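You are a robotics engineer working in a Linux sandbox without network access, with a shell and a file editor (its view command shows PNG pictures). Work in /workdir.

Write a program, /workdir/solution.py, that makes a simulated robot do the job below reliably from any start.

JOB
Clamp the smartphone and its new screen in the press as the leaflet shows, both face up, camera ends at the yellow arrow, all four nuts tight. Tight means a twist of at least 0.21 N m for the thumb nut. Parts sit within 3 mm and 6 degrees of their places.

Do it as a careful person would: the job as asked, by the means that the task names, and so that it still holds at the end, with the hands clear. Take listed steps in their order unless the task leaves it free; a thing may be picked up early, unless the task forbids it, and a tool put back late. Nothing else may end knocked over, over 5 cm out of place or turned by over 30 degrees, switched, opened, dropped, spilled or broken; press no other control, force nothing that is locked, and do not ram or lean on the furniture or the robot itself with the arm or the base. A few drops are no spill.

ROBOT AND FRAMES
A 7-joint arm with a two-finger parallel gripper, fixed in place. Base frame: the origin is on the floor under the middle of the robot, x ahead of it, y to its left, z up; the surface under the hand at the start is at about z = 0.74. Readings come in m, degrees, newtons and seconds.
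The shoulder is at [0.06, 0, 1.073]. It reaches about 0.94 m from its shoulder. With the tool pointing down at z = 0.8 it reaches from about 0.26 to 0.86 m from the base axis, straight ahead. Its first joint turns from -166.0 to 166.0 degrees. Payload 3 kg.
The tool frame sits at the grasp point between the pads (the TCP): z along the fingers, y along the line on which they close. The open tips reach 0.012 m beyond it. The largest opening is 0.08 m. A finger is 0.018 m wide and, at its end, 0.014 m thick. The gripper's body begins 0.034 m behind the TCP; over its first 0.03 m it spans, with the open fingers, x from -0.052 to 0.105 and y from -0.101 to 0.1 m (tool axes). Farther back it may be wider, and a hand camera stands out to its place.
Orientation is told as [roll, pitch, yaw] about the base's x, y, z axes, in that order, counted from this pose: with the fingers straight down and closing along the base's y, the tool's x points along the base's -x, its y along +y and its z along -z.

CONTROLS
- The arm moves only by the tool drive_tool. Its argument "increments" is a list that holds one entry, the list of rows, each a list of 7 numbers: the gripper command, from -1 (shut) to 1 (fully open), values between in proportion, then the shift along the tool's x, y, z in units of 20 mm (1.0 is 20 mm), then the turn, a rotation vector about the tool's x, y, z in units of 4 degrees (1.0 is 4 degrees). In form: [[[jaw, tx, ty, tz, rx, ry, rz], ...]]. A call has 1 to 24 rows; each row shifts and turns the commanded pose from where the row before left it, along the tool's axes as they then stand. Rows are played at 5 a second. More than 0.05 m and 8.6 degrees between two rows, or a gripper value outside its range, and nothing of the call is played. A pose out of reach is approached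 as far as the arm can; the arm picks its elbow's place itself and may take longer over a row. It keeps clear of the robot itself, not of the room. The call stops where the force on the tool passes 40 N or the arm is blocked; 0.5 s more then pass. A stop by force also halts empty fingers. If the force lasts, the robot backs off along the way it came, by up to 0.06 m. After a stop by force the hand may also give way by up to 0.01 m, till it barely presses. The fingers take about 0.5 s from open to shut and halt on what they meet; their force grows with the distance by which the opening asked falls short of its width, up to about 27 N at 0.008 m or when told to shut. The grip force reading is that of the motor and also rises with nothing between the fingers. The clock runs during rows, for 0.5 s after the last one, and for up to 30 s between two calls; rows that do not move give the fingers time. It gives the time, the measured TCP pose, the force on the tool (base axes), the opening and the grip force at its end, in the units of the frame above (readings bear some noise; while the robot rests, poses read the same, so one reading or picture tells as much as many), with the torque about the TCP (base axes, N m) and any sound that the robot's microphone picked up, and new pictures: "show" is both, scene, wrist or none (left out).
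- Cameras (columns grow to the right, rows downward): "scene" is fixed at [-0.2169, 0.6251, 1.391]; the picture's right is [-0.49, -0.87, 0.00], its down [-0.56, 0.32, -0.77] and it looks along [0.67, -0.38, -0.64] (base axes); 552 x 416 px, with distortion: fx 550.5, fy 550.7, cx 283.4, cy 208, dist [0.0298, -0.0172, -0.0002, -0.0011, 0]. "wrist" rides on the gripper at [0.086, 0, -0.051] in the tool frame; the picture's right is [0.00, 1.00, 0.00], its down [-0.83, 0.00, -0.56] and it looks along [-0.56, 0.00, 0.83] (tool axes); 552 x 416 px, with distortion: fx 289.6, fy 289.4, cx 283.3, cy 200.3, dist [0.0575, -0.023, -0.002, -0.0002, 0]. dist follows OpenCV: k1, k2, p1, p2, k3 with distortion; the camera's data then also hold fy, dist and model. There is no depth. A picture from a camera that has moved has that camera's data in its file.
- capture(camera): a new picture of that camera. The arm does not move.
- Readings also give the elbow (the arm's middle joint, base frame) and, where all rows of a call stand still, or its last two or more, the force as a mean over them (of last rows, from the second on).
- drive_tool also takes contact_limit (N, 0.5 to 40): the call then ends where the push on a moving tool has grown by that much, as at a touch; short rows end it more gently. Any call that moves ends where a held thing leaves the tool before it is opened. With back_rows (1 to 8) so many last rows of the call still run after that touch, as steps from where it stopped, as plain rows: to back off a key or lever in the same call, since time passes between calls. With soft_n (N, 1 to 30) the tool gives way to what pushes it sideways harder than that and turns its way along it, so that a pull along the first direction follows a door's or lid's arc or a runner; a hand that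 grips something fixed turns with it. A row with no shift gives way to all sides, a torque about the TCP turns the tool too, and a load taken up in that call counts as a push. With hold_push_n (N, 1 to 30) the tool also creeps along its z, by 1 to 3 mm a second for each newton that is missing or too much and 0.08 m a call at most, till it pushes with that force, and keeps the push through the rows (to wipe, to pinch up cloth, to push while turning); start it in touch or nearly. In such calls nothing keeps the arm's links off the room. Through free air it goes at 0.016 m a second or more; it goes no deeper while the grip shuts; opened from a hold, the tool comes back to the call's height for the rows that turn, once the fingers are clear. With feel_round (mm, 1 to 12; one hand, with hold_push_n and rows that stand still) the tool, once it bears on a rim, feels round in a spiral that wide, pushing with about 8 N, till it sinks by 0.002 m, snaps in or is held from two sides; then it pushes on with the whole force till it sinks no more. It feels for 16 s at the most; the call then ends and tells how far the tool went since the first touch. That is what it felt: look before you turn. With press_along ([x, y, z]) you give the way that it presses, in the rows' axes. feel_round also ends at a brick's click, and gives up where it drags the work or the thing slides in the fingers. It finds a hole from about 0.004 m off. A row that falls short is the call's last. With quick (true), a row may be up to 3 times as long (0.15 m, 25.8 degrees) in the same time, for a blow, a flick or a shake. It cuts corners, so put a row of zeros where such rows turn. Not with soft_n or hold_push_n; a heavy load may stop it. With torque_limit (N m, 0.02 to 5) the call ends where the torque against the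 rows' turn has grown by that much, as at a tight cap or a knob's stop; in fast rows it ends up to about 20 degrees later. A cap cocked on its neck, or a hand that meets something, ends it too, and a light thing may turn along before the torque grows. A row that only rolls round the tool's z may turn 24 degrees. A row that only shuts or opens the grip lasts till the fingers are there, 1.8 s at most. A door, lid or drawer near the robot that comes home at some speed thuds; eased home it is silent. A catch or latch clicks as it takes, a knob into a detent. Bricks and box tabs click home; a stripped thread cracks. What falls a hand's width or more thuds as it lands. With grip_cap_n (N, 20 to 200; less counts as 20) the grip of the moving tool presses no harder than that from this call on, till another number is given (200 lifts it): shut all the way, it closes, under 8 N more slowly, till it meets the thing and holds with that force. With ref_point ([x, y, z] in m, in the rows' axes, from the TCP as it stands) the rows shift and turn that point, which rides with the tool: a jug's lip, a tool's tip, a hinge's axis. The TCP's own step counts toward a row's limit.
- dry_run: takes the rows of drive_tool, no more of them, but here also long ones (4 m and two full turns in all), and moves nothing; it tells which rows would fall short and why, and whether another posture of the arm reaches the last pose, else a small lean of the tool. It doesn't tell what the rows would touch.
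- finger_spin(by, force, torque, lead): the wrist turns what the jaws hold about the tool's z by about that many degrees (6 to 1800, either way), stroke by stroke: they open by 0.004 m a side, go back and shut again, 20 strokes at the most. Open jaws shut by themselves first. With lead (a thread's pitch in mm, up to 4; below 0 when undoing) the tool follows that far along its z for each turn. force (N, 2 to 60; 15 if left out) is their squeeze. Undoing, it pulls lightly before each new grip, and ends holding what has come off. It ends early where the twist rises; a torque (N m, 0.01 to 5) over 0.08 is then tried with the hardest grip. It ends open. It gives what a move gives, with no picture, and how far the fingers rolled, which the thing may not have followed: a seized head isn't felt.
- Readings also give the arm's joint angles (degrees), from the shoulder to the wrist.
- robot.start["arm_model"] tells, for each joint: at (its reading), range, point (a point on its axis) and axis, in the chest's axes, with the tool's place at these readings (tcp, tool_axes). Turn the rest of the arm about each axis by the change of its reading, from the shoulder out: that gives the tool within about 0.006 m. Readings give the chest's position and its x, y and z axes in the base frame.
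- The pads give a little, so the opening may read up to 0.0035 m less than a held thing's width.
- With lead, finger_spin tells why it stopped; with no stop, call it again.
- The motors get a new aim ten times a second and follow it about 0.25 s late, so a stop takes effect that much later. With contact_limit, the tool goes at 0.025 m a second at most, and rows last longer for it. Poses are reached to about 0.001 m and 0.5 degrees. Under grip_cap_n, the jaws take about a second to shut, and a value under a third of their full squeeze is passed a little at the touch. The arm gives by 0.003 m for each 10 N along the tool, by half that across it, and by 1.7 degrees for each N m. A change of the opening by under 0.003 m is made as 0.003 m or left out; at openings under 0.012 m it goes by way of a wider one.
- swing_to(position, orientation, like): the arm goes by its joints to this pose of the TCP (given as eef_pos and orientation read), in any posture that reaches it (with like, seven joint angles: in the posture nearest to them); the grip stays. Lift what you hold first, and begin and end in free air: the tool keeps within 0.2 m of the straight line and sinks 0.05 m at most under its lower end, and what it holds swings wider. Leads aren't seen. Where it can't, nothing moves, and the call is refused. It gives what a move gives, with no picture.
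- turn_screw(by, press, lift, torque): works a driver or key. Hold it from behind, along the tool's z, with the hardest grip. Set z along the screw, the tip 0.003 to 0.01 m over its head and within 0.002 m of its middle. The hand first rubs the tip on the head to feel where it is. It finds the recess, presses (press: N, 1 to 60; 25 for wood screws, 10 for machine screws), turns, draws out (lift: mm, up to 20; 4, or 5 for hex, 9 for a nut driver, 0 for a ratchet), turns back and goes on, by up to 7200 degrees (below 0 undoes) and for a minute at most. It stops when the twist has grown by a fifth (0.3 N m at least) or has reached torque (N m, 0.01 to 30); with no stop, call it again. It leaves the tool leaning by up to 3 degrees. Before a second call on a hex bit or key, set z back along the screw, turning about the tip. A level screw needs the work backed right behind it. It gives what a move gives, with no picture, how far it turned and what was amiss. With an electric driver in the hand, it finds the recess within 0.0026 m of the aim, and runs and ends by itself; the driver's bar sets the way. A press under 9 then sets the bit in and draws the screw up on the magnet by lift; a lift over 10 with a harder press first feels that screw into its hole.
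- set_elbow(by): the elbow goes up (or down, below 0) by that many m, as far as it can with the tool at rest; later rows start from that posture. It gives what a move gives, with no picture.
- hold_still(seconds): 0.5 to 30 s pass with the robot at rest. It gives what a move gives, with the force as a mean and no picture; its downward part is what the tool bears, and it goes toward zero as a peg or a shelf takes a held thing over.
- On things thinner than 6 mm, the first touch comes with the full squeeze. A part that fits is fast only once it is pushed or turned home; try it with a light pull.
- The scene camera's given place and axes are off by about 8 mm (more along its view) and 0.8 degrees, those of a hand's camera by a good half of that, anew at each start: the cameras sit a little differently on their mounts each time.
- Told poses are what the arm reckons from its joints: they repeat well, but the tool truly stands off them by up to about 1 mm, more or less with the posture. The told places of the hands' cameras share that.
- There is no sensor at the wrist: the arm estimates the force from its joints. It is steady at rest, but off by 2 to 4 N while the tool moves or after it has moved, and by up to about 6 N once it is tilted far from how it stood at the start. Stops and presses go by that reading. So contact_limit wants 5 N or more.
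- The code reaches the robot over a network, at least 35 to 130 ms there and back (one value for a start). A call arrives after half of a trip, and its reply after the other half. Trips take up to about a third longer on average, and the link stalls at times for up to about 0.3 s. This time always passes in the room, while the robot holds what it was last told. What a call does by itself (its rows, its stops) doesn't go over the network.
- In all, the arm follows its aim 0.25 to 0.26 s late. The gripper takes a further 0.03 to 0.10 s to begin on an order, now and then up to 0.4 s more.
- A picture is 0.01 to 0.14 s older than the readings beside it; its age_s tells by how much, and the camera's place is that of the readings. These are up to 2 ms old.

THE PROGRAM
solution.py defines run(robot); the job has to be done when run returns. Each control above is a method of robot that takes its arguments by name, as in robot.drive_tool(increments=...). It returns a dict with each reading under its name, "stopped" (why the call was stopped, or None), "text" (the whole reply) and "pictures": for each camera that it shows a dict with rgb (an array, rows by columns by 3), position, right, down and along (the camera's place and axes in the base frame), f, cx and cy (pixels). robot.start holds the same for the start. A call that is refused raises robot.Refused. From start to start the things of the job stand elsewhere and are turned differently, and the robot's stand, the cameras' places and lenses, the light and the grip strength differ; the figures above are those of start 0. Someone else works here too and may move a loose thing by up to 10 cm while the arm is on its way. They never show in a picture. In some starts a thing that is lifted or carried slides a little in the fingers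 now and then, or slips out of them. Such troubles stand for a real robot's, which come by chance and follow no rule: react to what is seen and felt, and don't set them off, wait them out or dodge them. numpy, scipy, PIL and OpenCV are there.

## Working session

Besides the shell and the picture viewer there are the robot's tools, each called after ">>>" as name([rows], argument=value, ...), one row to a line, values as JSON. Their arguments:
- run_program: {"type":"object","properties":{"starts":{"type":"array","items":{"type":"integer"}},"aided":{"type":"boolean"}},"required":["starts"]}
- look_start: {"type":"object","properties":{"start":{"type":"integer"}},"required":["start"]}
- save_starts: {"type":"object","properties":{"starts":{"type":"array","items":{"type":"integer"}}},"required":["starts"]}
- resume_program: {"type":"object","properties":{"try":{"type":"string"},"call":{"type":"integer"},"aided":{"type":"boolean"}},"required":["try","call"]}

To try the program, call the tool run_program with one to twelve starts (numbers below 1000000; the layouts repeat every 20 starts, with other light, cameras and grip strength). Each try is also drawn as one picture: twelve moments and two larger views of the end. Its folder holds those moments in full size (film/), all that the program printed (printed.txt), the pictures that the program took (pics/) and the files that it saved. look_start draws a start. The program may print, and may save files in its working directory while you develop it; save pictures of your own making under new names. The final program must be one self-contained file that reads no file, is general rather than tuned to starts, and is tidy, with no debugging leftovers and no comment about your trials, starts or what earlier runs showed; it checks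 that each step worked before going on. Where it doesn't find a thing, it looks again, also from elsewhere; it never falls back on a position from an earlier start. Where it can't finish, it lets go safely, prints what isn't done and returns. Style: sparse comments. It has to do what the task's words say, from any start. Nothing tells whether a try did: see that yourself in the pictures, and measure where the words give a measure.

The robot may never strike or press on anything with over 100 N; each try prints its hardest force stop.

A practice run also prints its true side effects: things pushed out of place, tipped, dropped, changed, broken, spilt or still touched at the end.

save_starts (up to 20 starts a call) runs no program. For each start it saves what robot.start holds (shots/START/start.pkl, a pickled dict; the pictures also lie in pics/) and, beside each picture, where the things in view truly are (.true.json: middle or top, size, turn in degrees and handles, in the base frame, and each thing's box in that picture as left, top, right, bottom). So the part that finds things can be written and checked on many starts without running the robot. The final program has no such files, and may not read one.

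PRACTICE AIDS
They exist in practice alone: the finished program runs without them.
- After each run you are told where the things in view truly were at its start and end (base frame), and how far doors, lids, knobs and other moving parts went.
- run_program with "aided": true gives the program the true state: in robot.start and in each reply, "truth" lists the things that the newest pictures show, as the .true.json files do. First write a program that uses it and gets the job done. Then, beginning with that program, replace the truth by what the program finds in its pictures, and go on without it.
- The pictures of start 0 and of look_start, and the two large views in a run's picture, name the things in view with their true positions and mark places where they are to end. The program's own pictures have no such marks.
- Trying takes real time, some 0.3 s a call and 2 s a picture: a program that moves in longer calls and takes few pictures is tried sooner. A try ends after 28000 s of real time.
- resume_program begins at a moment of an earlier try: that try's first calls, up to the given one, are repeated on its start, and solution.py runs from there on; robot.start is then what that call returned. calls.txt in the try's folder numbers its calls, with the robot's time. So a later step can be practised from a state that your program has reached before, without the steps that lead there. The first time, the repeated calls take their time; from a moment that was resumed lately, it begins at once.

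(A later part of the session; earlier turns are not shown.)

```bash
cd /workdir && cat src/g_job.py
```

```text
# ---------------------------------------------------------------- keeping track of the bench

class Trouble(Exception):
    """A step didn't go as it should."""


class Bench:
    """Finds the press and the loose parts, and takes the hand around among them."""

    def __init__(self, robot, seats):
        self.robot, self.arm, self.seats = robot, Arm(robot), seats
        self.press = self.planner = None
        self.headroom, self.released = 0.009, np.eye(4)
        self.loose, self.bumps, self.ghosts, self.rests, self.views = [], [], [], [], []

    def travel(self, goal, load=None):
        arm = self.arm
        if norm(arm.aim[:3, 3] - arm.pose[:3, 3]) > 0.0035:
            arm.aim = arm.pose.copy()
        if load is None:
            arm.lift_elbow()
        legs = self.planner.way(goal, load, self.headroom + 0.015 * (load is None)) if self.planner else [goal]
        if not arm.go(*legs, step=0.038 if load is None else 0.025):
            self.headroom += 0.015 * ("force" in (arm.stopped or ""))
            raise Trouble(f"the arm stopped on its way ({arm.stopped or 'out of reach'})")

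    def look_from(self, target, yaw, slant, distance):
        """A picture of target, from the free viewpoint in reach that is nearest to the wanted one."""
        arm = self.arm
        changes = sorted(product((0, 25, -25, 50, -50, 90, -90, 180), (0, 10, 20, 30, -10, -20), (0, 0.04, 0.08)),
                         key=lambda c: abs(c[0]) / 40 + abs(c[1]) / 10 + c[2] / 0.03)
        for turn, lean, farther in changes:
            T = arm.viewpoint(target, yaw + turn, slant + lean, distance + farther)
            if arm.spare_reach(T) > 0.015 and (not self.planner or self.planner.roomy(T)):
                with suppress(Trouble):
                    self.travel(T)
                break
        return arm.look()

    def look_over(self, x, y, turn, slant, distance, z=-PLATE):
        return self.look_from(apply(self.press, [x, y, z]), yaw_of(self.press) + turn, slant, distance)

    def sight_press(self, view):
        level = pose([*self.arm.shoulder[:2], BENCH_HEIGHT + PLATE])
        guesses = search(PRESS, view, level, (0.9, 0.9))
        return distinct([Fit(PRESS, T, [view], sigmas(5, 6, 0.5, 3)) for T in guesses], 0.05)

    def find_press(self):
        """Until the press is in sight a wall may be anywhere, so the hand only draws back to look around."""
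        arm = self.arm
        perch = shifted(arm.pose, (arm.shoulder - arm.pose[:3, 3]) * [0.2, 0.2, 0] + 0.12 * UP)
        for turn in (None, 0, 60, -60):
            if turn is not None:
                with suppress(Trouble):
                    self.travel(perch)
                    self.travel(tool_pose(perch[:3, 3], arm.bearing(perch) + turn, 10))
            scene = View(self.robot.capture(camera="scene")["pictures"]["scene"])
            for rough in self.sight_press(arm.look()) + self.sight_press(scene):
                view = self.look_from(rough.pose[:3, 3], arm.bearing(rough.pose), 0, 0.5)
                if any(self.gauge_press(fit) for fit in self.sight_press(view)):
                    return
        raise Trouble("the press wasn't found")

    def gauge_press(self, first):
        """Looks at the press from all round, which also gives the camera's true seat and its colour cast."""
        fits, self.press, self.arm.mount = [first], first.pose, np.eye(4)
        for turn, slant, distance in ((90, 5, 0.32), (20, 30, 0.2), (90, 45, 0.2), (180, 45, 0.24), (180, 10, 0.22)):
            view = self.look_over(0, 0, turn, slant, distance, 0.02)
            fit = Fit(PRESS, self.press, [view], sigmas(4, 5, 0.6, 1), reach=9)
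            log("cal", fit)  # DEV
            if fit.good:
                fits.append(fit)
                self.arm.mount, self.press = calibrate(fits, self.press)
        if len(fits) > 3:
            grey = np.median(np.vstack([f.views[0].colours(apply(f.pose, PRESS.patches["grey"])) for f in fits]), 0)
            self.arm.tint = grey / grey[1] / PLATE_COLOUR
            log("tint", self.arm.tint.round(3).tolist())  # DEV
        return len(fits) > 3

    def fitted(self):
        return [Part(s.kind, self.press @ s.pose) for s in self.seats if s.done]

    def others(self, *parts):
        return [p for p in self.loose + self.fitted() if p not in parts]

    def set_apart(self, *parts):
        """From now on, plans treat everything but these parts as in the way."""
        self.planner.terrain.update(self.others(*parts), self.bumps + [apply(T, RAILS) for T in self.rests])

    def blockers(self, point, parts):
        near = [p for p in parts if norm(p.pose[:2, 3] - point[:2]) < p.shape.radius + 0.1]
        return solids(PRESS, self.press) + [b for p in near for b in solids(p.shape, p.pose, -0.5 * MM)]

    def plausible(self, fit):
        shape, local = fit.shape, inv(self.press) @ fit.pose
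        x, y, z = middle(shape, local)
        within = -0.52 < x < 0.38 and -0.3 < y < 0.18 and z < 0.075
        if not (within and fit.good and fit.support > 0.65 and fit.shown > 0.6 and tilt_of(fit.pose) < 45):
            return False
        corners = apply(local, np.c_[shape.outline, 0 * shape.outline[:, 0]])
        sunk = -(corners[:, 2] + PLATE * (np.abs(corners[:, :2]) > [0.108, 0.062]).any(1)).min()
        if sunk > (0.009 if shape.radius > 0.02 else 0.017 if len(fit.views) == 1 else 0.006):
            return False
        fitted, ghosts = ([p for p in parts if off_sight(fit, middle(p.shape, p.pose)) < 0.013]
                          for parts in (self.fitted(), self.ghosts))
        if any(KINDS[shape].startswith(p.name) for p in fitted):
            return False
        # The more often a close look has found nothing there, the clearer a sighting has to be.
        misses = sum(p.shape is shape for p in ghosts)
        if misses and fit.support < min(0.8 + 0.05 * misses, 0.96):
            return False
        view = fit.views[0]
        rgb = view.colours(apply(fit.pose, shape.rim * (1 + 0.014 / norm(shape.rim))[:, None]))
        return self.in_press(fit.pose) or (painted("wood", rgb) | painted("blue", rgb)).mean() > 0.3

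    def in_press(self, T):
        return (np.abs(apply(inv(self.press), T[:3, 3])[:2]) < [0.135, 0.09]).all()

    def detect(self, kind, view, height, half):
        shape = SHAPES[kind]
        level = self.press @ pose([0, 0, height - PLATE + shape.face])
        level[:3, 3] = view.on_level(view.centre, level[2, 3])
        guesses = search(shape, view, level, half, most=8)
        fits = [best_fit(shape, T, view, solids(PRESS, self.press), sigmas(4, 4, 3, 4), 4) for T in guesses]
        return [fit for fit in fits if self.plausible(fit)]

    def confirmed(self, fit, views):
        """The fit with a second view that agrees with it, if there is one."""
        first, points = fit.views[0], apply(fit.pose, fit.shape.rim + UP * fit.shape.face)
        blockers = self.blockers(fit.pose[:3, 3], self.fitted())
        others = [v for v in views if norm(v.eye - first.eye) > 0.06 and v.shows(points, blockers).mean() > 0.6]
        fits = [Fit(fit.shape, fit.pose, [first, v], sigmas(4, 8, 4, 3), blockers) for v in others]
        return max((f for f in fits if self.plausible(f)), key=lambda f: f.support, default=None)

    def scour(self, name, wanted, fits, looks):
        """Adds the named parts that lie at odd heights or have fallen over; an odd sighting needs a second one."""
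        for kind in (k for k in SHAPES if k.startswith(name)):
            fits = fits + [fit for view, heights, half in looks for height in heights
                           for fit in self.detect(kind, view, height, half)]
            plain = [f for f in fits if f.shape is SHAPES[name] and f.support > 0.82 and tilt_of(f.pose) < 10
                     and (self.in_press(f.pose) or f.pose[2, 3] < self.press[2, 3] + 0.01)]
            if len(distinct(plain, 0.014)) >= wanted:
                break
        fits = [fit for shape in KINDS for fit in distinct([f for f in fits if f.shape is shape], 0.005)]
        return plain + list(filter(None, (self.confirmed(fit, self.views) for fit in fits if fit not in plain)))

    def survey(self, name=None, effort=0):
        """Finds all loose parts anew. The named one may lie anywhere and anyhow; effort adds more looks for it."""
        turn = 90 + (0, 25, -25)[effort]
        wide = [self.look_over(x, 0, 90, 0, 0.5) for x in (-0.05, -0.18)]
        self.arm.open_to(0.08)
        views = [self.look_over(x, y, turn, 0, 0.36) for x, y in ((-0.3, -0.05), (-0.06, -0.12), (0.2, -0.05))]
        wanted = Counter(seat.kind for seat in self.seats if not seat.done)
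        found = {kind: [fit for view in views for fit in self.detect(kind, view, RESTS.get(kind, 0), (0.3, 0.25))]
                 for kind in wanted}
        if name:
            looks = [(view, (0,), (0.3, 0.25)) for view in views]
            looks += [(view, np.arange(0, 0.07, 0.015), (0.15, 0.12))
                      for view in (wide[0], self.look_over(0, 0, turn, 10 + 10 * effort, 0.26))]
            for x, y in ((0.22, 0.03), (0.2, -0.15), (0, -0.15), (-0.25, -0.15), (-0.25, 0.03)) if effort else ():
                looks.append((self.look_over(x, y, turn, 15, 0.25), (0, 0.015), (0.2, 0.16)))
            self.views = self.views * bool(effort) + [wide[1]] + [look[0] for look in looks]
            found[name] = self.scour(name, wanted[name], found[name], looks)
        self.loose = []
        for kind, fits in found.items():
            fits = distinct(fits, 0.014)
            for fit in fits: log("found", KINDS[fit.shape], fit)  # DEV
            for fit in fits[:wanted[kind]]:
                self.loose.append(Part(KINDS[fit.shape], levelled(fit.pose) if tilt_of(fit.pose) < 6 else fit.pose))
        self.planner = Planner(self.arm, Terrain(self.press, wide + views, self.others()), self.press, self.rests)
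        return sum(part.name == name for part in self.loose) == wanted[name]

    def spot(self, part, view, blockers):
        """The part in a close picture, near where it is thought to lie, but maybe on another of its sides."""
        def merit(fit):
            sunk = np.median(self.planner.terrain.under(apply(fit.pose, fit.shape.rim))) - fit.pose[2, 3]
            return fit.support + 0.08 * (fit.shape is part.shape) - max(0, sunk - 0.002) / 0.025

        fits = []
        for shape in (shape for kind, shape in SHAPES.items() if kind.startswith(part.name)):
            level = part.pose @ pose([0, 0, shape.face])
            guesses = [part.pose] + search(shape, view, level, (0.012, 0.012), blockers, 2)
            fits += [best_fit(shape, T, view, blockers, sigmas(6, 4, 2, 3), 9) for T in guesses]
        self.set_apart(part)
        return max((fit for fit in fits if fit.good and fit.shown > 0.4), key=merit, default=None)

    def pinpoint(self, part, tool=None):
        """Measures a part from two places: on the way to a grip (a tool pose in its frame), or else from over it."""
        shape, T, views = part.shape, part.pose, []
        blockers = self.blockers(T[:3, 3], self.others(part))
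        for back, slant in ((0.1, 25), (0.04, 45)):
            self.set_apart()
            near = None if tool is None else backed(pose(T[:3, 3], rot=part.pose[:3, :3]) @ tool, back)
            if near is not None and self.planner.free(near):
                self.travel(near)
                views.append(self.arm.look())
            else:
                views.append(self.look_from(middle(shape, T), yaw_of(self.press) + 90, slant, 0.2))
            if len(views) == 1:
                fit = self.spot(part, views[0], blockers)
            else:
                fit = Fit(shape, T, views, sigmas(4, 4, 3, 2), blockers, 9)
            log("look", fit, fit and KINDS[fit.shape])  # DEV
            if not (fit and fit.good):
                self.ghosts.append(part)
                raise Trouble(f"the {part.kind} isn't where it was")
            shape = fit.shape
            T = fit.pose if shape.period else fit.pose @ pose(yaw=yaw_of(part.pose) - yaw_of(fit.pose))
        part.kind, part.shape = KINDS[shape], shape
        # A fallen fence most likely still points as it did in the fingers, which tells where its top is.
        if part.kind.startswith("fence on") and T[:3, 1] @ self.released[:3, 1] < 0:
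            T = T @ pose(yaw=180)
        self.set_apart(part)
        if tilt_of(T) < (1.5 if shape.period else 4):
            above = T[2, 3] - self.planner.terrain.under(apply(T, shape.rim)).max()
            T = raised(levelled(T), -above * (abs(above) < 0.002))
        part.pose = T


# ---------------------------------------------------------------- doing the job

class Job(Bench):
    def __init__(self, robot):
        super().__init__(robot, leaflet_steps())
        self.load, self.held = None, np.eye(4)
        self.width = self.release_yaw = 0.0

    def choose(self, seat):
        """The loose part to take next, and its grip if it has one. What lies in the press has to go first."""
        options = []
        for part in [p for p in self.loose if p.name == seat.kind]:
            self.set_apart(part)
            options.append((part, self.planner.plan(part, seat)))
        if not options:
            raise Trouble(f"no {seat.kind} was found")
        return min(options, key=lambda o: (not self.in_press(o[0].pose), o[1].cost if o[1] else np.inf))

    def slide(self, poses, opening, pressing=False):
        """Comes down on the first of these tool poses and follows the others; gives the move that the tool made."""
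        arm, moved = self.arm, np.eye(4)
        log("slide", apply(inv(self.press), poses[[0, -1], :3, 3]).ravel() * 1e3, tilt_of(poses[0]))  # DEV
        arm.set_jaw(opening)
        self.set_apart()
        self.travel(raised(poses[0], 0.025))
        arm.settle(arm.aim, 0.5 * MM)
        arm.feel_to(raised(arm.aim, -0.025 - 2 * MM * pressing), 0.0025)
        if arm.pose[2, 3] < poses[0, 2, 3] + 0.003:
            legs = [arm.between(a, b, [0.25, 0.5, 0.75, 1]) for a, b in zip(poses, poses[1:])]
            path = np.vstack([poses[[0, 0]], *legs])
            path[:, :3, 3] += arm.aim[:3, 3] - poses[0, :3, 3]
            if pressing:
                arm.play(path, hold_push_n=6, press_along=(-poses[0, 2, :3]).tolist())
            else:
                arm.play(path, contact_limit=10)
            arm.adopt(arm.reply)
            moved = raised(arm.pose, poses[0, 2, 3] - arm.pose[2, 3]) @ inv(poses[0])
        arm.go(raised(arm.aim, 0.04))
        return moved

    def shove(self, part, seat):
        """Slides a part that can't be gripped where it lies: a sheet by its edge, others under the fingertips."""
        poses = self.planner.shove(part, seat)
        if poses is None:
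            return self.make_room(part, seat)
        part.pose = self.slide(poses, SPREAD * bool(part.shape.period), part.kind not in SHEETS) @ part.pose

    def topple(self, wanted):
        """Lays down a washer that stands on its edge. Its faces mirror the bench, so only its rim's glint shows."""
< truncated lines 271-299 >
....set_jaw(0.032)
                self.descend(np.array([tool_pose(point, self.release_yaw + turn + flip) for flip in (0, 180)]))
                arm.squeeze(0.012)
                if not arm.holds(self.width):
                    arm.open_to(0.032)
                arm.go(raised(arm.aim, 0.03))
                if arm.holds(self.width):
                    self.descend(np.array(places), lattice([-6, 6], [-9, 9], [16]) * MM)
                    self.let_go(0.05)
                    break
        return True

    def recover(self, name):
        """Finds the loose parts anew; gives False if one of this name stays missing."""
        remedies = [self.fish, *(partial(self.topple, yaw_of(self.press) + turn) for turn in (0, 90, 45))]
        while not any(self.survey(name, effort) for effort in range(3)):
            if not (name == "washer" and remedies and remedies.pop(0)()):
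                return False
        return True

    def make_room(self, part, seat):
        """Sets aside the neighbour that keeps the fingers from a part."""
        for other in sorted(self.loose, key=lambda p: norm(apply(p.pose, p.shape.rim) - part.pose[:3, 3]).min())[:4]:
            self.set_apart(part, other)
            if other is not part and (self.planner.plan(part, seat) or self.planner.shove(part, seat) is not None):
                self.pinpoint(other)
                grip = self.planner.relay(other, next(s for s in self.seats if s.kind == other.name), away=True)
                log("room", other.kind, bool(grip))  # DEV
                if grip:
                    self.pick(other, grip)
                    return self.set_down(other, grip.target)
        self.ghosts.append(part)
        self.bumps.clear()
        raise Trouble(f"the {part.name} lies where the hand can't get at it")

    def pick(self, part, grip):
        arm, goal, self.width = self.arm, part.pose @ grip.pose, grip.width
        arm.set_jaw(grip.opening)
        near = backed(goal, 0.03)
        if norm(offset(near, arm.aim)[3:]) > 0.05 or norm(near[:3, 3] - arm.aim[:3, 3]) > 0.02:
            self.set_apart()
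            self.travel(near)
            self.set_apart(part)
        arm.go(backed(goal, 0.02))
        arm.settle(backed(goal, 0.02), 0.5 * MM)
        # A thin edge needs the fingertips down on the support, and jaws that don't snap over it if it slips.
        thin = grip.bite < 3.5 * MM
        arm.feel_to(raised(arm.aim @ pose([0, 0, 0.02]), -0.003 * thin))
        log("down", arm.stopped and arm.stopped[:40], offset(arm.pose, goal) * 1e3)  # DEV
        if arm.pose[2, 3] - goal[2, 3] > max(2 * MM, grip.bite / 2):
            tips = finger_points(grip.opening)
            self.bumps.append(apply(arm.pose, tips[tips[:, 2] > TIPS - MM]))
            arm.go(near)
            raise Trouble(f"the fingers met something beside the {part.kind}")
        if arm.stopped and grip.bite < 2.5 * MM:
            arm.go(raised(arm.aim, -0.7 * MM))
        elif arm.stopped:
            arm.settle(raised(arm.pose, 0.6 * MM), 0.15 * MM)
        arm.squeeze(grip.width - (0.0045 if thin else 0.012))
        log("shut", arm.opening, arm.reply["grasp_force"], offset(arm.pose, goal) * 1e3)  # DEV
        if not arm.holds(grip.width):
            arm.open_to(grip.opening)
            arm.go(near)
            raise Trouble(f"the {part.kind} wasn't gripped")
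        self.load, self.held = part, inv(arm.pose) @ part.pose
        self.gauge_held(part, arm.look())
        if part.kind in SHEETS and not self.in_press(part.pose) and tilt_of(part.pose) < 1:
            self.rests.append(part.pose)

    def gauge_held(self, part, view):
        """Measures how the part sits in the fingers; gives False if the picture doesn't tell."""
        arm, shape = self.arm, part.shape
        if not arm.holds(self.width):
            raise Trouble(f"the {part.kind} slipped out")
        spread = sigmas(2, 0.7, 1.5, 2) if shape.period else sigmas(0.7, 1.2, 1.5, 2)
        fit = Fit(shape, arm.pose @ self.held, [view], spread, reach=9)
        log("held", fit, arm.opening, offset(inv(arm.pose) @ fit.pose, self.held) * 1e3)  # DEV
        if fit.support < 0.72:
            slides = [pose([x, 0, z], rot=spin([0, pitch, 0])) @ self.held for x, z, pitch in
                      product(np.arange(-2, 3) * 0.005, np.arange(0, shape.height, 0.004), (-0.15, 0, 0.15))]
            others = [Fit(shape, arm.pose @ T, [view], sigmas(4, 3, 8, 5), reach=9) for T in slides]
            better = [f for f in others if f.support > fit.support + 0.05 and f.shown > 0.7 * fit.shown]
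            fit = max((f for f in better if f.paint > 0.5), key=lambda f: f.support * np.sqrt(f.shown), default=fit)
            log("slid", fit, offset(inv(arm.pose) @ fit.pose, self.held) * 1e3)  # DEV
        if fit.support > 0.5:
            self.held = inv(arm.pose) @ fit.pose
        return fit.support > 0.5

    def carry(self, part, T):
        """Takes the held part to T, with room under it for sliding down to the fingertips."""
        sag = max(0, part.shape.face - (inv(self.held) @ [0, 0, TIPS, 1])[2])
        self.travel(T @ inv(self.held), apply(self.held, part.shape.rim - sag * UP))

    def place(self, part, seat, target):
        """Lowers the held part into its seat and lets go; gives how far over the seat that was."""
        arm, width, target = self.arm, self.width, inv(self.press) @ target
        for _ in range(3):
            before = self.held
            self.carry(part, raised(self.press @ target, seat.depth + 0.015))
            view = arm.look()
            if not self.gauge_held(part, view) and part.shape.period:
                raise Trouble(f"the {part.kind} isn't seen in the fingers")
            if norm(offset(self.held, before)[3:]) < 0.05:
                break
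        parts = [Part(part.kind, arm.pose @ self.held), *self.fitted()]
        blockers = [b for p in parts for b in solids(p.shape, p.pose, MM)]
        press = Fit(PRESS, self.press, [view], sigmas(0.7, 0.5, 0.1, 0.2), blockers)
        log("press", press, offset(press.pose, self.press) * 1e3)  # DEV
        goal = press.pose @ target @ inv(self.held) @ pose([WASHER_LEAD * (part.kind == "washer"), 0, 0])
        if not self.planner.can_place(raised(goal, 0.003), width):
            raise Trouble(f"the {part.kind} sits badly in the fingers")
        arm.go(raised(goal, seat.depth + 0.003))
        arm.settle(raised(goal, seat.depth + 0.003))
        dip = -apply(inv(self.held), finger_points(width))[:, 2].min()
        bottom = goal[2, 3] + (dip + 0.7 * MM if dip > -0.5 * MM else -0.002)
        arm.feel_to(raised(arm.aim, bottom - arm.pose[2, 3]), 0.004)
        gap = arm.pose[2, 3] - goal[2, 3]
        log("set", gap, offset(arm.pose, goal) * 1e3, bool(arm.stopped))  # DEV
        if arm.holds(width) and part.kind not in SHEETS and gap > seat.slack + max(dip, 0) + 0.002:
            arm.play([arm.aim] * 5, hold_push_n=10, feel_round=3, press_along=(-arm.pose[2, :3]).tolist())
            arm.adopt(arm.reply)
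            log("felt", arm.stopped, offset(arm.pose, goal) * 1e3)  # DEV
            arm.feel_to(raised(arm.aim, bottom - arm.pose[2, 3]), 0.004)
            gap = arm.pose[2, 3] - goal[2, 3]
            log("set again", gap, arm.opening)  # DEV
            if gap > seat.depth - 0.004:
                arm.go(raised(arm.aim, 0.012))
                raise Trouble(f"the {part.kind} doesn't go on")
        self.let_go(seat.depth + 0.06)
        return gap

    def let_go(self, rise):
        self.arm.open_to(self.width + 0.008)
        self.released, self.release_yaw, self.load = self.arm.pose @ self.held, tool_yaw(self.arm.pose), None
        self.arm.go(raised(self.arm.aim, rise))

    def set_down(self, part, T):
        self.carry(part, raised(T, 0.015))
        self.gauge_held(part, self.arm.look())
        self.arm.feel_to(raised(T @ inv(self.held), -MM), 0.004)
        self.let_go(0.05)
        self.survey(part.name)

    def put_back(self, part):
        """Sets a part that is still in the fingers down where it was taken."""
        if self.arm.holds(self.width):
            with suppress(Trouble):
                self.carry(part, raised(part.pose, 0.015))
                self.arm.feel_to(raised(self.arm.aim, -0.02), 0.004)
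        self.let_go(0.04)

    def is_seated(self, seat, looks):
        T = self.press @ seat.pose
        guess = raised(T, 0.75 * seat.slack)
        blockers = self.blockers(T[:3, 3], [])
        for turn in looks:
            view = self.arm.look() if turn is None else self.look_from(T[:3, 3], yaw_of(self.press) + turn, 15, 0.17)
            fit = Fit(seat.shape, guess, [view], sigmas(2, 2, 2, 2), blockers)
            error = offset(fit.pose, T)
            log("seated", fit, error * 1e3)  # DEV
            near = max(norm(error[:2]), error[2] - seat.slack) < 2.5 * MM
            straight = np.degrees(norm(error[3:])) < (2 if seat.shape.period else 5)
            if fit.support > 0.5 and fit.paint > 0.6 and near and straight:
                return True
        return False

    def advance(self, part, grip, seat):
        """One move with a part. Gives how far over its seat it was let go, or None if it isn't there yet."""
        if norm(offset(part.pose, self.press @ seat.pose)[:3]) < 0.006 + seat.slack and self.is_seated(seat, (90,)):
            return 0.75 * seat.slack
        self.arm.set_jaw(max(HOLDS[part.kind].width + 0.012, 0.04))
        self.pinpoint(part, grip and grip.pose)
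        grip = self.planner.plan(part, seat)
        log("==", part.kind, grip and np.r_[grip.cost, grip.opening * 1e3, grip.bite * 1e3, tilt_of(grip.pose), grip.pose[:3, 3] * 1e3, apply(inv(self.press), grip.target[:3, 3]) * 1e3].round(1))  # DEV
        if not grip:
            return self.shove(part, seat)
        self.pick(part, grip)
        if norm(offset(grip.target, self.press @ seat.pose)[:3]) > MM:
            return self.set_down(part, grip.target)
        gap = self.place(part, seat, grip.target)
        self.set_apart(part)
        if not self.is_seated(seat, (None, 90, 180)):
            raise Trouble(f"the {seat.kind} isn't in its place")
        return gap

    def install(self, seat):
        reason = "too many moves"
        for _ in range(16):
            part = None
            try:
                part, grip = self.choose(seat)
                gap = self.advance(part, grip, seat)
                if gap is not None:
                    seat.done = True
                    self.loose.remove(part)
                    self.set_apart()
                    return gap
            except (Trouble, self.robot.Refused) as trouble:
                log("TROUBLE", trouble)  # DEV
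                reason = trouble
                print(f"Setback with the {seat.kind}: {trouble}.")
                if self.load:
                    self.put_back(self.load)
                if not self.recover(seat.kind) and not part:
                    break
        raise Trouble(reason)

    # ------------------------------------------------------------ the nuts

    def reach_nut(self, seat, gap=0.0):
        """Puts the open fingers round a nut, the wrist wound back for a long stroke."""
        arm = self.arm
        point = apply(self.press @ seat.pose, [0, 0, gap + 1.5 * MM + TIPS])
        T = tool_pose(point, arm.bearing(pose(point)) + 160)
        arm.set_jaw(HOLDS["nut"].width + 0.012)
        self.set_apart()
        arm.go(raised(arm.aim, max(0, T[2, 3] + 0.03 - arm.aim[2, 3])))
        self.travel(raised(T, 0.03))
        if arm.feel_to(T) > 0.004:
            raise Trouble("the fingers don't get round a nut")
        arm.settle(T, 0.5 * MM)

    def spin_nut(self, seat, degrees, gap=0.0):
        """Spins a nut on; gives False if it got hard to turn."""
        arm = self.arm
        self.reach_nut(seat, gap)
        while degrees > 30:
            arm.adopt(self.robot.finger_spin(by=min(degrees, 900), lead=THREAD / MM))
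            log("spin", degrees, arm.reply["fingers rolled"], arm.stopped)  # DEV
            if arm.stopped:
                return False
            degrees -= max(arm.reply["fingers rolled"], 100)
        return True

    def pull_up(self, seat, idle):
        """Turns a nut slowly with the hardest grip and gives the twists read; idle collects those with open fingers."""
        arm = self.arm

        def twists(count):
            for _ in range(count):
                arm.play([arm.aim @ pose(yaw=2.5), arm.aim @ pose(yaw=5)])
                yield arm.reply["torque"][2]

        self.reach_nut(seat)
        idle.extend(twists(5))
        arm.open_to(0)
        if abs(arm.opening - HOLDS["nut"].width) > 0.004:
            raise Trouble("a nut isn't on its stud")
        readings = list(twists(14))
        arm.open_to(HOLDS["nut"].width + 0.012)
        return readings

    def tighten(self):
        """Brings the nuts down evenly, then pulls them up crosswise until two rounds find them all tight."""
        nuts = slack = [seat for seat in self.seats if seat.kind == "nut"]
        for _ in range(3):
            slack = [seat for seat in slack if self.spin_nut(seat, 260)]
        peaks = []
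        for _ in range(10):
            idle = []
            twists = np.array([self.pull_up(seat, idle) for seat in nuts]) - np.mean(idle)
            slack = [seat for seat, twist in zip(nuts, twists.mean(1)) if twist < SNUG]
            # The fingers slip over a flat of a tight nut every sixth step: the twist that it holds is at the peaks.
            peak = twists[:, 2:].reshape(4, -1, 6).mean(1).max(1)
            log("pull", np.mean(idle), twists.mean(1) * 100, peak * 100)  # DEV
            peaks = [] if slack else peaks + [peak]
            if len(peaks) > 1 and np.mean(peaks, 0).min() > TIGHT:
                return np.mean(peaks, 0)
            for seat in slack:
                self.spin_nut(seat, 150)
        raise Trouble(f"the nuts only take {np.round(peak, 2)} N m")

    def run(self):
        try:
            self.find_press()
            self.survey()
            for seat in self.seats:
                gap = self.install(seat)
                if seat.kind == "nut":
                    # Stopping short of the washer keeps the bar level while the other nuts aren't on.
                    self.spin_nut(seat, (gap - 0.8 * MM) / THREAD * 360, gap)
            twists = self.tighten()
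            print(f"Done: the press is assembled, and the nuts take {np.round(twists, 2)} N m.")
        except (Trouble, self.robot.Refused) as trouble:
            missing = [seat.kind for seat in self.seats if not seat.done]
            print(f"Not done: {', '.join(missing + ['tightening the nuts'])}. Reason: {trouble}.")
        with suppress(self.robot.Refused):
            self.arm.open_to(max(self.arm.opening, 0.04))
            self.arm.go(raised(self.arm.aim, max(0, BENCH_HEIGHT + 0.25 - self.arm.aim[2, 3])))


def run(robot):
    Job(robot).run()
```

```bash
cd /workdir && sed -n 266,305p src/g_job.py; cat src/e_arm.py src/b_models.py
```

```text
            return self.make_room(part, seat)
        part.pose = self.slide(poses, SPREAD * bool(part.shape.period), part.kind not in SHEETS) @ part.pose

    def topple(self, wanted):
        """Lays down a washer that stands on its edge. Its faces mirror the bench, so only its rim's glint shows."""
        blockers = solids(PRESS, self.press) + [b for p in self.others() for b in solids(p.shape, p.pose, 4 * MM)]
        point = self.planner.terrain.glint(self.views, blockers)
        poses = None if point is None else self.planner.sweep(point, wanted)
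        log("glint", point is not None and apply(inv(self.press), point) * 1e3, poses is not None)  # DEV
        if poses is not None:
            with suppress(Trouble):
                self.slide(poses, 0)
        return poses is not None

    def descend(self, poses, load=None):
        """Comes down to the easiest of these tool poses."""
        costs = np.where(self.planner.free(poses), self.planner.strain(poses), np.inf)
        if costs.min() == np.inf:
            raise Trouble("the hand has no room")
        goal = poses[costs.argmin()]
        self.travel(raised(goal, 0.03), load)
        self.arm.settle(raised(goal, 0.03), 0.5 * MM)
        self.arm.feel_to(raised(self.arm.aim, -0.03), 0.004)

    def fish(self):
        """Feels for a washer that has missed its stud and stands against it, and lets it tip over on the bench."""
        arm, seat = self.arm, next(seat for seat in self.seats if not seat.done)
        point, self.width = apply(self.press @ seat.pose, [0, 0, 4 * MM + TIPS]), HOLDS["washer"].width
        places = [backed(tool_pose(T[:3, 3] + 7 * MM * UP, yaw, pitch), TIPS)
                  for T in self.planner.spots(seat.shape) for yaw in ROUND for pitch in (-35, 35)]
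        with suppress(Trouble):
            # Jaws that miss its rim leave it parallel to their pads, so the next grip is at right angles to them.
            for turn in (90, 0, 90) if places else ():
                arm.set_jaw(0.032)
                self.descend(np.array([tool_pose(point, self.release_yaw + turn + flip) for flip in (0, 180)]))
                arm.squeeze(0.012)
                if not arm.holds(self.width):
                    arm.open_to(0.032)
                arm.go(raised(arm.aim, 0.03))
                if arm.holds(self.width):

# ---------------------------------------------------------------- moving

class Arm:
    """Moves the tool between absolute poses and keeps track of the commanded one."""

    def __init__(self, robot):
        self.robot = robot
        self.mount, self.tint = np.eye(4), 1.0
        self.note(robot.start)
        self.aim = self.pose.copy()
        self.jaw = 1.0
        self.shoulder = np.array(robot.start["chest position"]) + robot.start["arm_model"]["point"][0]
        self.told_mount = inv(self.pose) @ self.look().told

    def note(self, reply):
        self.reply = reply
        self.pose = read_pose(reply)
        self.opening = reply["grip_width"]
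        self.stopped = reply["stopped"]

    def bearing(self, T):
        return np.degrees(np.arctan2(T[..., 1, 3] - self.shoulder[1], T[..., 0, 3] - self.shoulder[0]))

    def twist(self, T):
        """The wrist's turn from the middle of its range, were the tool at T."""
        return wrap(tool_yaw(T) - self.bearing(T) - 45)

    def spare_reach(self, T):
        axis = T[..., :3, 2]
        wrist = T[..., :3, 3] - WRIST * axis - self.shoulder
        along = (wrist * axis).sum(-1)
        outer = UPPER_ARM + FOREARM - np.hypot(along, np.sqrt(norm(wrist) ** 2 - along ** 2) - WRIST_OFFSET)
        return np.minimum(outer, norm(wrist[..., :2]) - 0.2)

    def wrist_bend(self, T):
        """The angle from the forearm down to the tool. Near and below zero the elbow has to swing out."""
        outwards = heading(self.bearing(T))
        lean = np.arctan2((T[..., :3, 2] * outwards).sum(-1), -T[..., 2, 2])
        wrist = T[..., :3, 3] - WRIST * T[..., :3, 2] - self.shoulder
        x, z = (wrist * outwards).sum(-1) - WRIST_OFFSET * np.cos(lean), wrist[..., 2] - WRIST_OFFSET * np.sin(lean)
        cosine = (x * x + z * z + FOREARM ** 2 - UPPER_ARM ** 2) / (2 * FOREARM * np.hypot(x, z))
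        return np.degrees(np.arctan2(x, -z) - np.arccos(np.clip(cosine, -1, 1)) - lean) - 12

    def play(self, poses, **options):
        """Sends poses as rows; returns False if a call was stopped."""
        for k in range(0, len(poses), 24):
            aims = [self.aim, *poses[k:k + 24]]
            steps = [offset(inv(a) @ b, np.eye(4)) for a, b in zip(aims, aims[1:])]
            rows = [np.r_[self.jaw, s[:3] / 0.02, np.degrees(s[3:]) / 4].round(6).tolist() for s in steps]
            self.note(self.robot.drive_tool(increments=[rows], **options))
            self.aim = aims[-1]
            error = offset(self.pose, self.aim)
            if self.stopped or norm(error[:3]) > 0.006 or norm(error[3:]) > 0.06:
                self.aim = self.pose.copy()
                return False
        return True

    def between(self, start, goal, shares):
        """Poses at these shares of the way from start to goal, turning the wrist the way its range allows."""
        swing = wrap(tool_yaw(goal) - tool_yaw(start))
        if abs(swing) > 20:
            now = -45 - self.reply["joint angles"][6]
            swing = (self.twist(goal) - now - wrap(self.twist(start) - now)
                     + wrap(self.bearing(goal) - self.bearing(start)))
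        swing = UP * np.radians(swing)
        lean = offset(pose(rot=spin(-swing)) @ goal, start)[3:]
        poses = np.tile(start, (len(shares), 1, 1))
        poses[:, :3, :3] = spin(np.outer(shares, swing)) @ spin(np.outer(shares, lean)) @ start[:3, :3]
        poses[:, :3, 3] += np.outer(shares, goal[:3, 3] - start[:3, 3])
        return poses

    def go(self, *legs, step=0.038, **options):
        """Eases along each leg: a pose to go straight to, or many close ones to follow."""
        rows = [self.aim]
        for leg in legs:
            poses = self.between(rows[-1], leg, np.linspace(0, 1, 400)) if leg.ndim == 2 else leg
            effort = np.r_[0, np.cumsum(np.maximum(*strides(poses) / [[step], [7.2]]))]
            n = int(np.ceil(effort[-1] * 1.05))
            speeds = np.ones(1) if n < 2 else np.r_[0.5, np.ones(n - 1), 0.5]
            marks = np.searchsorted(effort, np.cumsum(speeds)[:-1] / speeds.sum() * effort[-1])
            rows += [*poses[marks], poses[-1], poses[-1]]
        return self.play(rows[1:-1], **options)

    def feel_to(self, goal, step=0.01):
        """Goes towards goal until something is in the way; gives the distance that is left."""
        left = np.inf
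        for _ in range(4):
            arrived = self.go(goal, step=step, contact_limit=7)
            before, left = left, norm(goal[:3, 3] - self.pose[:3, 3])
            if arrived or left < 0.003 or left > before - 0.001:
                break
        return left

    def settle(self, goal, within=0.35 * MM):
        """Works off what the joints' friction leaves of the way to a nearby goal."""
        for _ in range(4):
            error = offset(goal, self.pose)
            if norm(error[:2]) < within and abs(error[2]) < 2 * within and norm(error[3:]) < 18 * within:
                break
            if norm(error[:3]) > 0.01 or norm(error[3:]) > 0.1 or not self.play([nudged(self.aim, 0.8 * error)]):
                break

    def set_jaw(self, width):
        self.jaw = float(np.clip(width / 0.04 - 1, -1, 1))

    def open_to(self, width):
        self.set_jaw(width)
        self.play([self.aim] * 4)

    def squeeze(self, opening):
        """Shuts the fingers towards an opening; the hand gives way if one of them catches."""
        before = self.pose
        self.set_jaw(opening)
        self.play([self.aim] * 4, soft_n=12)
        if norm(self.pose[:3, 3] - before[:3, 3]) > 0.002:
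            self.aim = self.pose.copy()

    def holds(self, width):
        return abs(self.opening - width + MM) < 0.003 and self.reply["grasp_force"] > 5

    def lift_elbow(self):
        """The elbow drifts sideways over many moves, and there may be a wall."""
        side = np.cross(UP, apply(self.pose, [0, 0, -WRIST]) - self.shoulder)
        if abs((self.reply["elbow"] - self.shoulder) @ side) > 0.05 * norm(side):
            self.adopt(self.robot.set_elbow(by=0.15))
            log("elbow", self.reply["elbow"], self.reply["joint angles"], self.reply["text"][-150:].replace("\n", " "))  # DEV

    def adopt(self, reply):
        """Takes over from a call that moved the tool by itself."""
        self.note(reply)
        self.aim = self.pose.copy()

    def look(self):
        picture = self.robot.capture(camera="wrist")["pictures"]["wrist"]
        return View(picture, self.mount, self.pose, self.opening, self.tint)

    def viewpoint(self, target, yaw, slant, distance):
        """The tool pose from which the camera sees target from that far, slant degrees off the vertical."""
        along = self.told_mount[:3, 2]
        T = tool_pose((0, 0, 0), yaw, np.degrees(np.arctan2(-along[0], along[2])) - slant)
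        camera = T @ self.told_mount
        return shifted(T, target - distance * camera[:3, 2] - camera[:3, 3])


# ---------------------------------------------------------------- shapes of the parts (mm, origin in the underside)

def circle(x, y, r, n=16):
    a = np.arange(n) * 2 * np.pi / n
    r = r / np.cos(np.pi / n)
    return np.c_[x + r * np.cos(a), y + r * np.sin(a)]


def rect(x0, x1, y0, y1, r=0.0):
    if not r:
        return np.array([[x0, y0], [x1, y0], [x1, y1], [x0, y1]], float)
    corners = [(x1 - r, y1 - r), (x0 + r, y1 - r), (x0 + r, y0 + r), (x1 - r, y0 + r)]
    return np.array([(x + r * np.cos(a), y + r * np.sin(a)) for k, (x, y) in enumerate(corners)
                     for a in np.radians(90 * k + np.linspace(0, 90, 5))])


class Shape:
    """Points along a part's edges, the boxes that it fills and patches of its top with their paint."""

    def __init__(self, height, outline, period):
        self.height, self.outline, self.period = height * MM, outline * MM, period
        self.face = self.height
        self.radius = norm(self.outline).max()
        rim = np.vstack([a + (b - a) * t for a, b in zip(self.outline, np.roll(self.outline, 1, 0))
                         for t in np.arange(0, 1, 0.006 / norm(b - a))])
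        self.rim = np.c_[rim, np.zeros(len(rim))]
        self.edges = np.zeros((0, 15))
        self.outlines = 0
        self.boxes, self.patches = [], {}
        self.flat = True

    def edge(self, polygon, z, step=3.0, bright=0, kind="top"):
        """An anticlockwise outline; bright is +1 or -1 where its inside is known to be lighter or darker.

        It is seen from above (top), from below (under) or from outside (side, and foot, which may be faint).
        """
        for a, b in zip(polygon, np.roll(polygon, -1, 0)):
            length = norm(b - a)
            along = np.r_[(b - a) / length, 0]
            out = np.cross(along, UP)
            n = max(1, round(length / step))
            face = {"top": UP, "under": -UP}.get(kind, out)
            side = 4 * self.outlines + round(np.arctan2(out[1], out[0]) / (np.pi / 2) + 0.01) % 4
            for t in (np.arange(n) + 0.5) / n:
                row = np.r_[np.r_[a + t * (b - a), z] * MM, along, out, face, bright, kind != "foot", side]
                self.edges = np.vstack([self.edges, row])
        self.outlines += 1
        return self

    def alike(self, poses):
        """The poses with all their turns that look the same."""
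        return [T @ pose(yaw=turn) for T in poses for turn in range(0, 360, self.period or 30)]

    def box(self, x0, x1, y0, y1, z0, z1):
        self.boxes.append(np.array([[x0, y0, z0], [x1, y1, z1]]) * MM)
        return self

    def drum(self, r, z0, z1):
        for x, y in np.array([(0.9, 0.45), (0.45, 0.9), (0.7, 0.7)]) * r:
            self.box(-x, x, -y, y, z0, z1)
        return self

    def tip_over(self, to):
        """Lays the edges and boxes so far on their side, +z towards +x, with their origin at a new place."""
        T = pose(np.array(to) * MM, rot=spin([0, np.pi / 2, 0]))
        self.edges[:, :12] = (self.edges[:, :12].reshape(-1, 3) @ T[:3, :3].T).reshape(-1, 12)
        self.edges[:, :3] += T[:3, 3]
        self.boxes = [np.sort(apply(T, box), 0) for box in self.boxes]

    def patch(self, paint, *rects):
        points = [(x, y, self.face / MM) for x0, x1, y0, y1 in rects
                  for x in np.linspace(x0, x1, 5) for y in np.linspace(y0, y1, 4)]
        self.patches[paint] = np.array(points) * MM
        return self


STUDS = [(-38, -50), (38, 50), (-38, 50), (38, -50)]
STUD_TOP, PIN_TOP, PLATE, THREAD = 56 * MM, 12 * MM, 16 * MM, 1.25 * MM
BENCH_HEIGHT = 0.74
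PLATE_COLOUR = np.array([0.96, 1, 1.03])
SNUG, TIGHT = 0.09, 0.21


def press_shape():
    plate = rect(-111.7, 111.7, -65.7, 65.7)
    s = Shape(0, plate, 360).edge(plate, -0.55, 6).box(-112, 112, -66, 66, -16, -0.5)
    s.edge(np.array([[-103.2, 0], [-90.8, -12.6], [-90.8, 12.6]]), 0.7, 2, 1)
    for x, y in STUDS:
        i, j = np.sign([x, y])
        s.edge(circle(106 * i, 60 * j, 3.3, 10), 1.2, 9, 1)
        s.edge(circle(x, y, 3.5, 10), 55.9, 9).box(x - 4.3, x + 4.3, y - 4.3, y + 4.3, 0, 55.7)
        s.edge(circle(72 * i, 22 * j, 1.1, 6), 12.3, 9, 1)
        s.box(72 * i - 3, 72 * i + 3, 22 * j - 3, 22 * j + 3, 0, 11.5)
    s.patch("grey", (88, 104, -45, 45), (-104, -88, 22, 48), (-104, -88, -48, -22))
    return s.patch("gold", (-96, -93, -3, 3))


def fence_shape():
    top = np.array([[-10, -38.1], [21.3, -38.1], [21.3, -32.1], [7, -32.1],
                    [7, 32.1], [21.3, 32.1], [21.3, 38.1], [-10, 38.1]])
    s = Shape(20, top, 360).edge(top, 20, 2.6)
    s.edges = s.edges[np.abs(s.edges[:, 0] - 7 * MM) > 0.1 * MM]
    s.edge(rect(-10, 21.3, -38.1, 38.1), 0.3, 5, kind="foot")
    s.edges = s.edges[(s.edges[:, 0] < 21 * MM) | (s.edges[:, 2] > 10 * MM)]
    s.box(-10, 8.5, -38, 38, 0, 20).box(8, 21.3, 30.5, 38, 0, 20).box(8, 21.3, -38, -30.5, 0, 20)
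    for y in (-22, 22):
        s.edge(circle(0, y, 3.1, 12), 20, 9, -1)
    return s.patch("pale", (-6, 2, -14, 14), (-6, 2, 29, 34), (-6, 2, -34, -29))


def fallen_fence_shape(ears_up):
    outline, between = rect(-10, 10, -38.1, 38.1), rect(-10, 10, -30, 30)
    s = Shape(31.3, outline, 180)
    for y, (z, kind) in product((-22, 22), ((-10, "under"), (10, "top"))):
        s.edge(circle(-10 if ears_up else -21.3, y, 3.1, 6), z, 9, -1, kind)
    s.tip_over([0, 0, 0])
    if ears_up:
        s.face = 18.7 * MM
        s.edge(between, 18.7, 2.6).edge(outline, 0.3, 5, kind="foot").box(-10, 10, -38, 38, 0, 18.7)
        s.edges = s.edges[~np.isclose(np.abs(s.edges[:, 1]), 30 * MM)]
    else:
        s.edge(outline, 31.3, 2.6).edge(between, 12.6, 5, kind="foot").box(-10, 10, -38, 38, 12.6, 31.3)
    for ear in ((-10, 10, -38.1, -30), (-10, 10, 30, 38.1)):
        s.box(*ear, 0, 31.3).edge(rect(*ear), 31.3 if ears_up else 0.3, 2.6, kind="top" if ears_up else "foot")
    return s.patch("pale", (-6, 6, -22, 22))


def fallen_bar_shape():
    top = rect(-5, 5, -61.9, 61.9)
    s = Shape(22, top, 180).edge(top, 21.9).edge(top, 0.5, 6, kind="foot").box(-5, 5, -62, 62, 0, 22)
    return s.patch("blue", (-2, 2, -55, 55))


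def bar_shape():
    top = rect(-10.9, 10.9, -61.9, 61.9)
    s = Shape(10, top, 180).edge(top, 10).edge(top, 0.5, 6, kind="foot").box(-11, 11, -62, 62, 0, 10)
    for y in (-50, 50):
        s.edge(circle(0, y, 4.75, 12), 10, 9, -1)
    return s.patch("blue", (-6, 6, -40, 40))


def sheet_shape(height, corner=6.0, period=180):
    top = rect(-62.2, 62.2, -29.7, 29.7, corner)
    s = Shape(height, top, period).edge(top, height, 4).box(-60, 60, -27.5, 27.5, 0, height)
    return s.edge(top, 0.3, 8, kind="foot") if height > 3 else s


def phone_shape():
    s = sheet_shape(7, 8.2, 360).edge(rect(-23.9, 48.2, -25.7, 9.4), 6.7, 4, -1)
    s.edge(rect(-53.6, 50.1, 10.9, 24.7), 6.7, 5).edge(circle(-52.9, -15.1, 4.45, 12), 6.7, 9, -1)
    return s.patch("green", (0, 45, 14, 21)).patch("grey", (-18, 42, -22, -18), (-18, 42, 3, 6))


def screen_shape():
    s = sheet_shape(2, 8.2, 360).edge(rect(-49.8, 49.8, -26.3, 26.3), 2, 4, -1)
    s.edge(circle(-55.2, -15, 2.25, 12), 2, 9, -1).edge(rect(-56.1, -54.3, -6.3, 6.3), 2, 1.5, -1)
    return s.patch("pale", (53, 59, -18, 18), (-59, -53, 11, 21))


def ring_shape(foot, height, outer, inner, paint):
    s = Shape(height, circle(0, 0, outer), 0).edge(circle(0, 0, outer, 32), height, 9)
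    s.edge(circle(0, 0, inner, 16), height, 9, -1).drum(outer, foot, height)
    if height > 3:
        s.edge(circle(0, 0, outer, 20), foot, 9, kind="foot")
    s.patches[paint] = np.c_[circle(0, 0, (outer + inner) / 2), np.full(16, height)] * MM
    return s


def overturned_nut_shape():
    s = Shape(14, circle(0, 0, 14.1), 0)
    s.edge(circle(0, 0, 14.1, 32), 9.3, 9).edge(circle(0, 0, 14.1, 20), 0.3, 9, kind="foot")
    s.edge(circle(0, 0, 8, 20), 14, 9).edge(circle(0, 0, 4.05, 16), 14, 9).drum(14.1, 0, 9.3).drum(8, 9.3, 14)
    s.face = 9.3 * MM
    return s.patch("gold", (10, 12, -3, 3), (-12, -10, -3, 3))


def rolling_nut_shape():
    """A nut on its rim, its hub towards +x."""
    s = Shape(28.2, rect(-4.6, 9.4, -14.1, 14.1), 360).drum(14.1, 0, 9.3).drum(8, 9.3, 14)
    for r, z, kind in ((14.1, 0, "under"), (14.1, 9.3, "top"), (8, 14, "top")):
        s.edge(circle(0, 0, r, 28), z, 9, kind=kind).edge(circle(0, 0, r, 28), z, 9, kind="side")
    s.edge(circle(0, 0, 4.05, 12), 0, 9, kind="under").edge(circle(0, 0, 4.05, 12), 14, 9)
    s.tip_over([-4.6, 0, 14.1])
    s.flat = False
    return s.patch("gold", (-2, 2, -4, 4))


FACE = (-55, 55, -22, 22)
PRESS = press_shape()
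SHAPES = {
    "fence": fence_shape(),
    "red pad": sheet_shape(4).patch("red", FACE),
    "phone": phone_shape(),
    "screen": screen_shape(),
    "green pad": sheet_shape(4).patch("green", FACE),
    "block": sheet_shape(8).patch("even", FACE),
    "bar": bar_shape(),
    "washer": ring_shape(0, 2, 9.15, 4.25, "pale"),
    "nut": ring_shape(4.7, 14, 14.1, 4.05, "gold"),
    "fence on its ears": fallen_fence_shape(False),
    "fence on its back": fallen_fence_shape(True),
    "bar on its edge": fallen_bar_shape(),
    "nut on its head": overturned_nut_shape(),
    "nut on its rim": rolling_nut_shape(),
}
KINDS = {shape: kind for kind, shape in SHAPES.items()}


def painted(paint, rgb):
    r, g, b = np.moveaxis(rgb + 4, -1, 0)
    most, least = rgb.max(-1) + 4, rgb.min(-1) + 4
    if paint == "even":
        return (least > 0.68 * most) & (most > 65) & (np.abs(np.log(most / np.median(most))) < 0.45)
    return {
        "red": (r > 1.5 * g) & (r > 1.5 * b),
        "green": (g > 1.15 * r) & (g > 1.1 * b),
        "blue": (b > 1.25 * r) & (b > 1.1 * g),
        "gold": (r > 1.9 * b) & (g > 1.6 * b) & (r > 0.95 * g) | (g > 235) & (b < 0.8 * g),
        "pale": (least > 0.62 * most) & (most > 65),
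        "grey": least > 0.62 * most,
        "wood": (r > 1.02 * g) & (r < 1.5 * g) & (r > 1.33 * b) & (r < 2.6 * b),
    }[paint]
```

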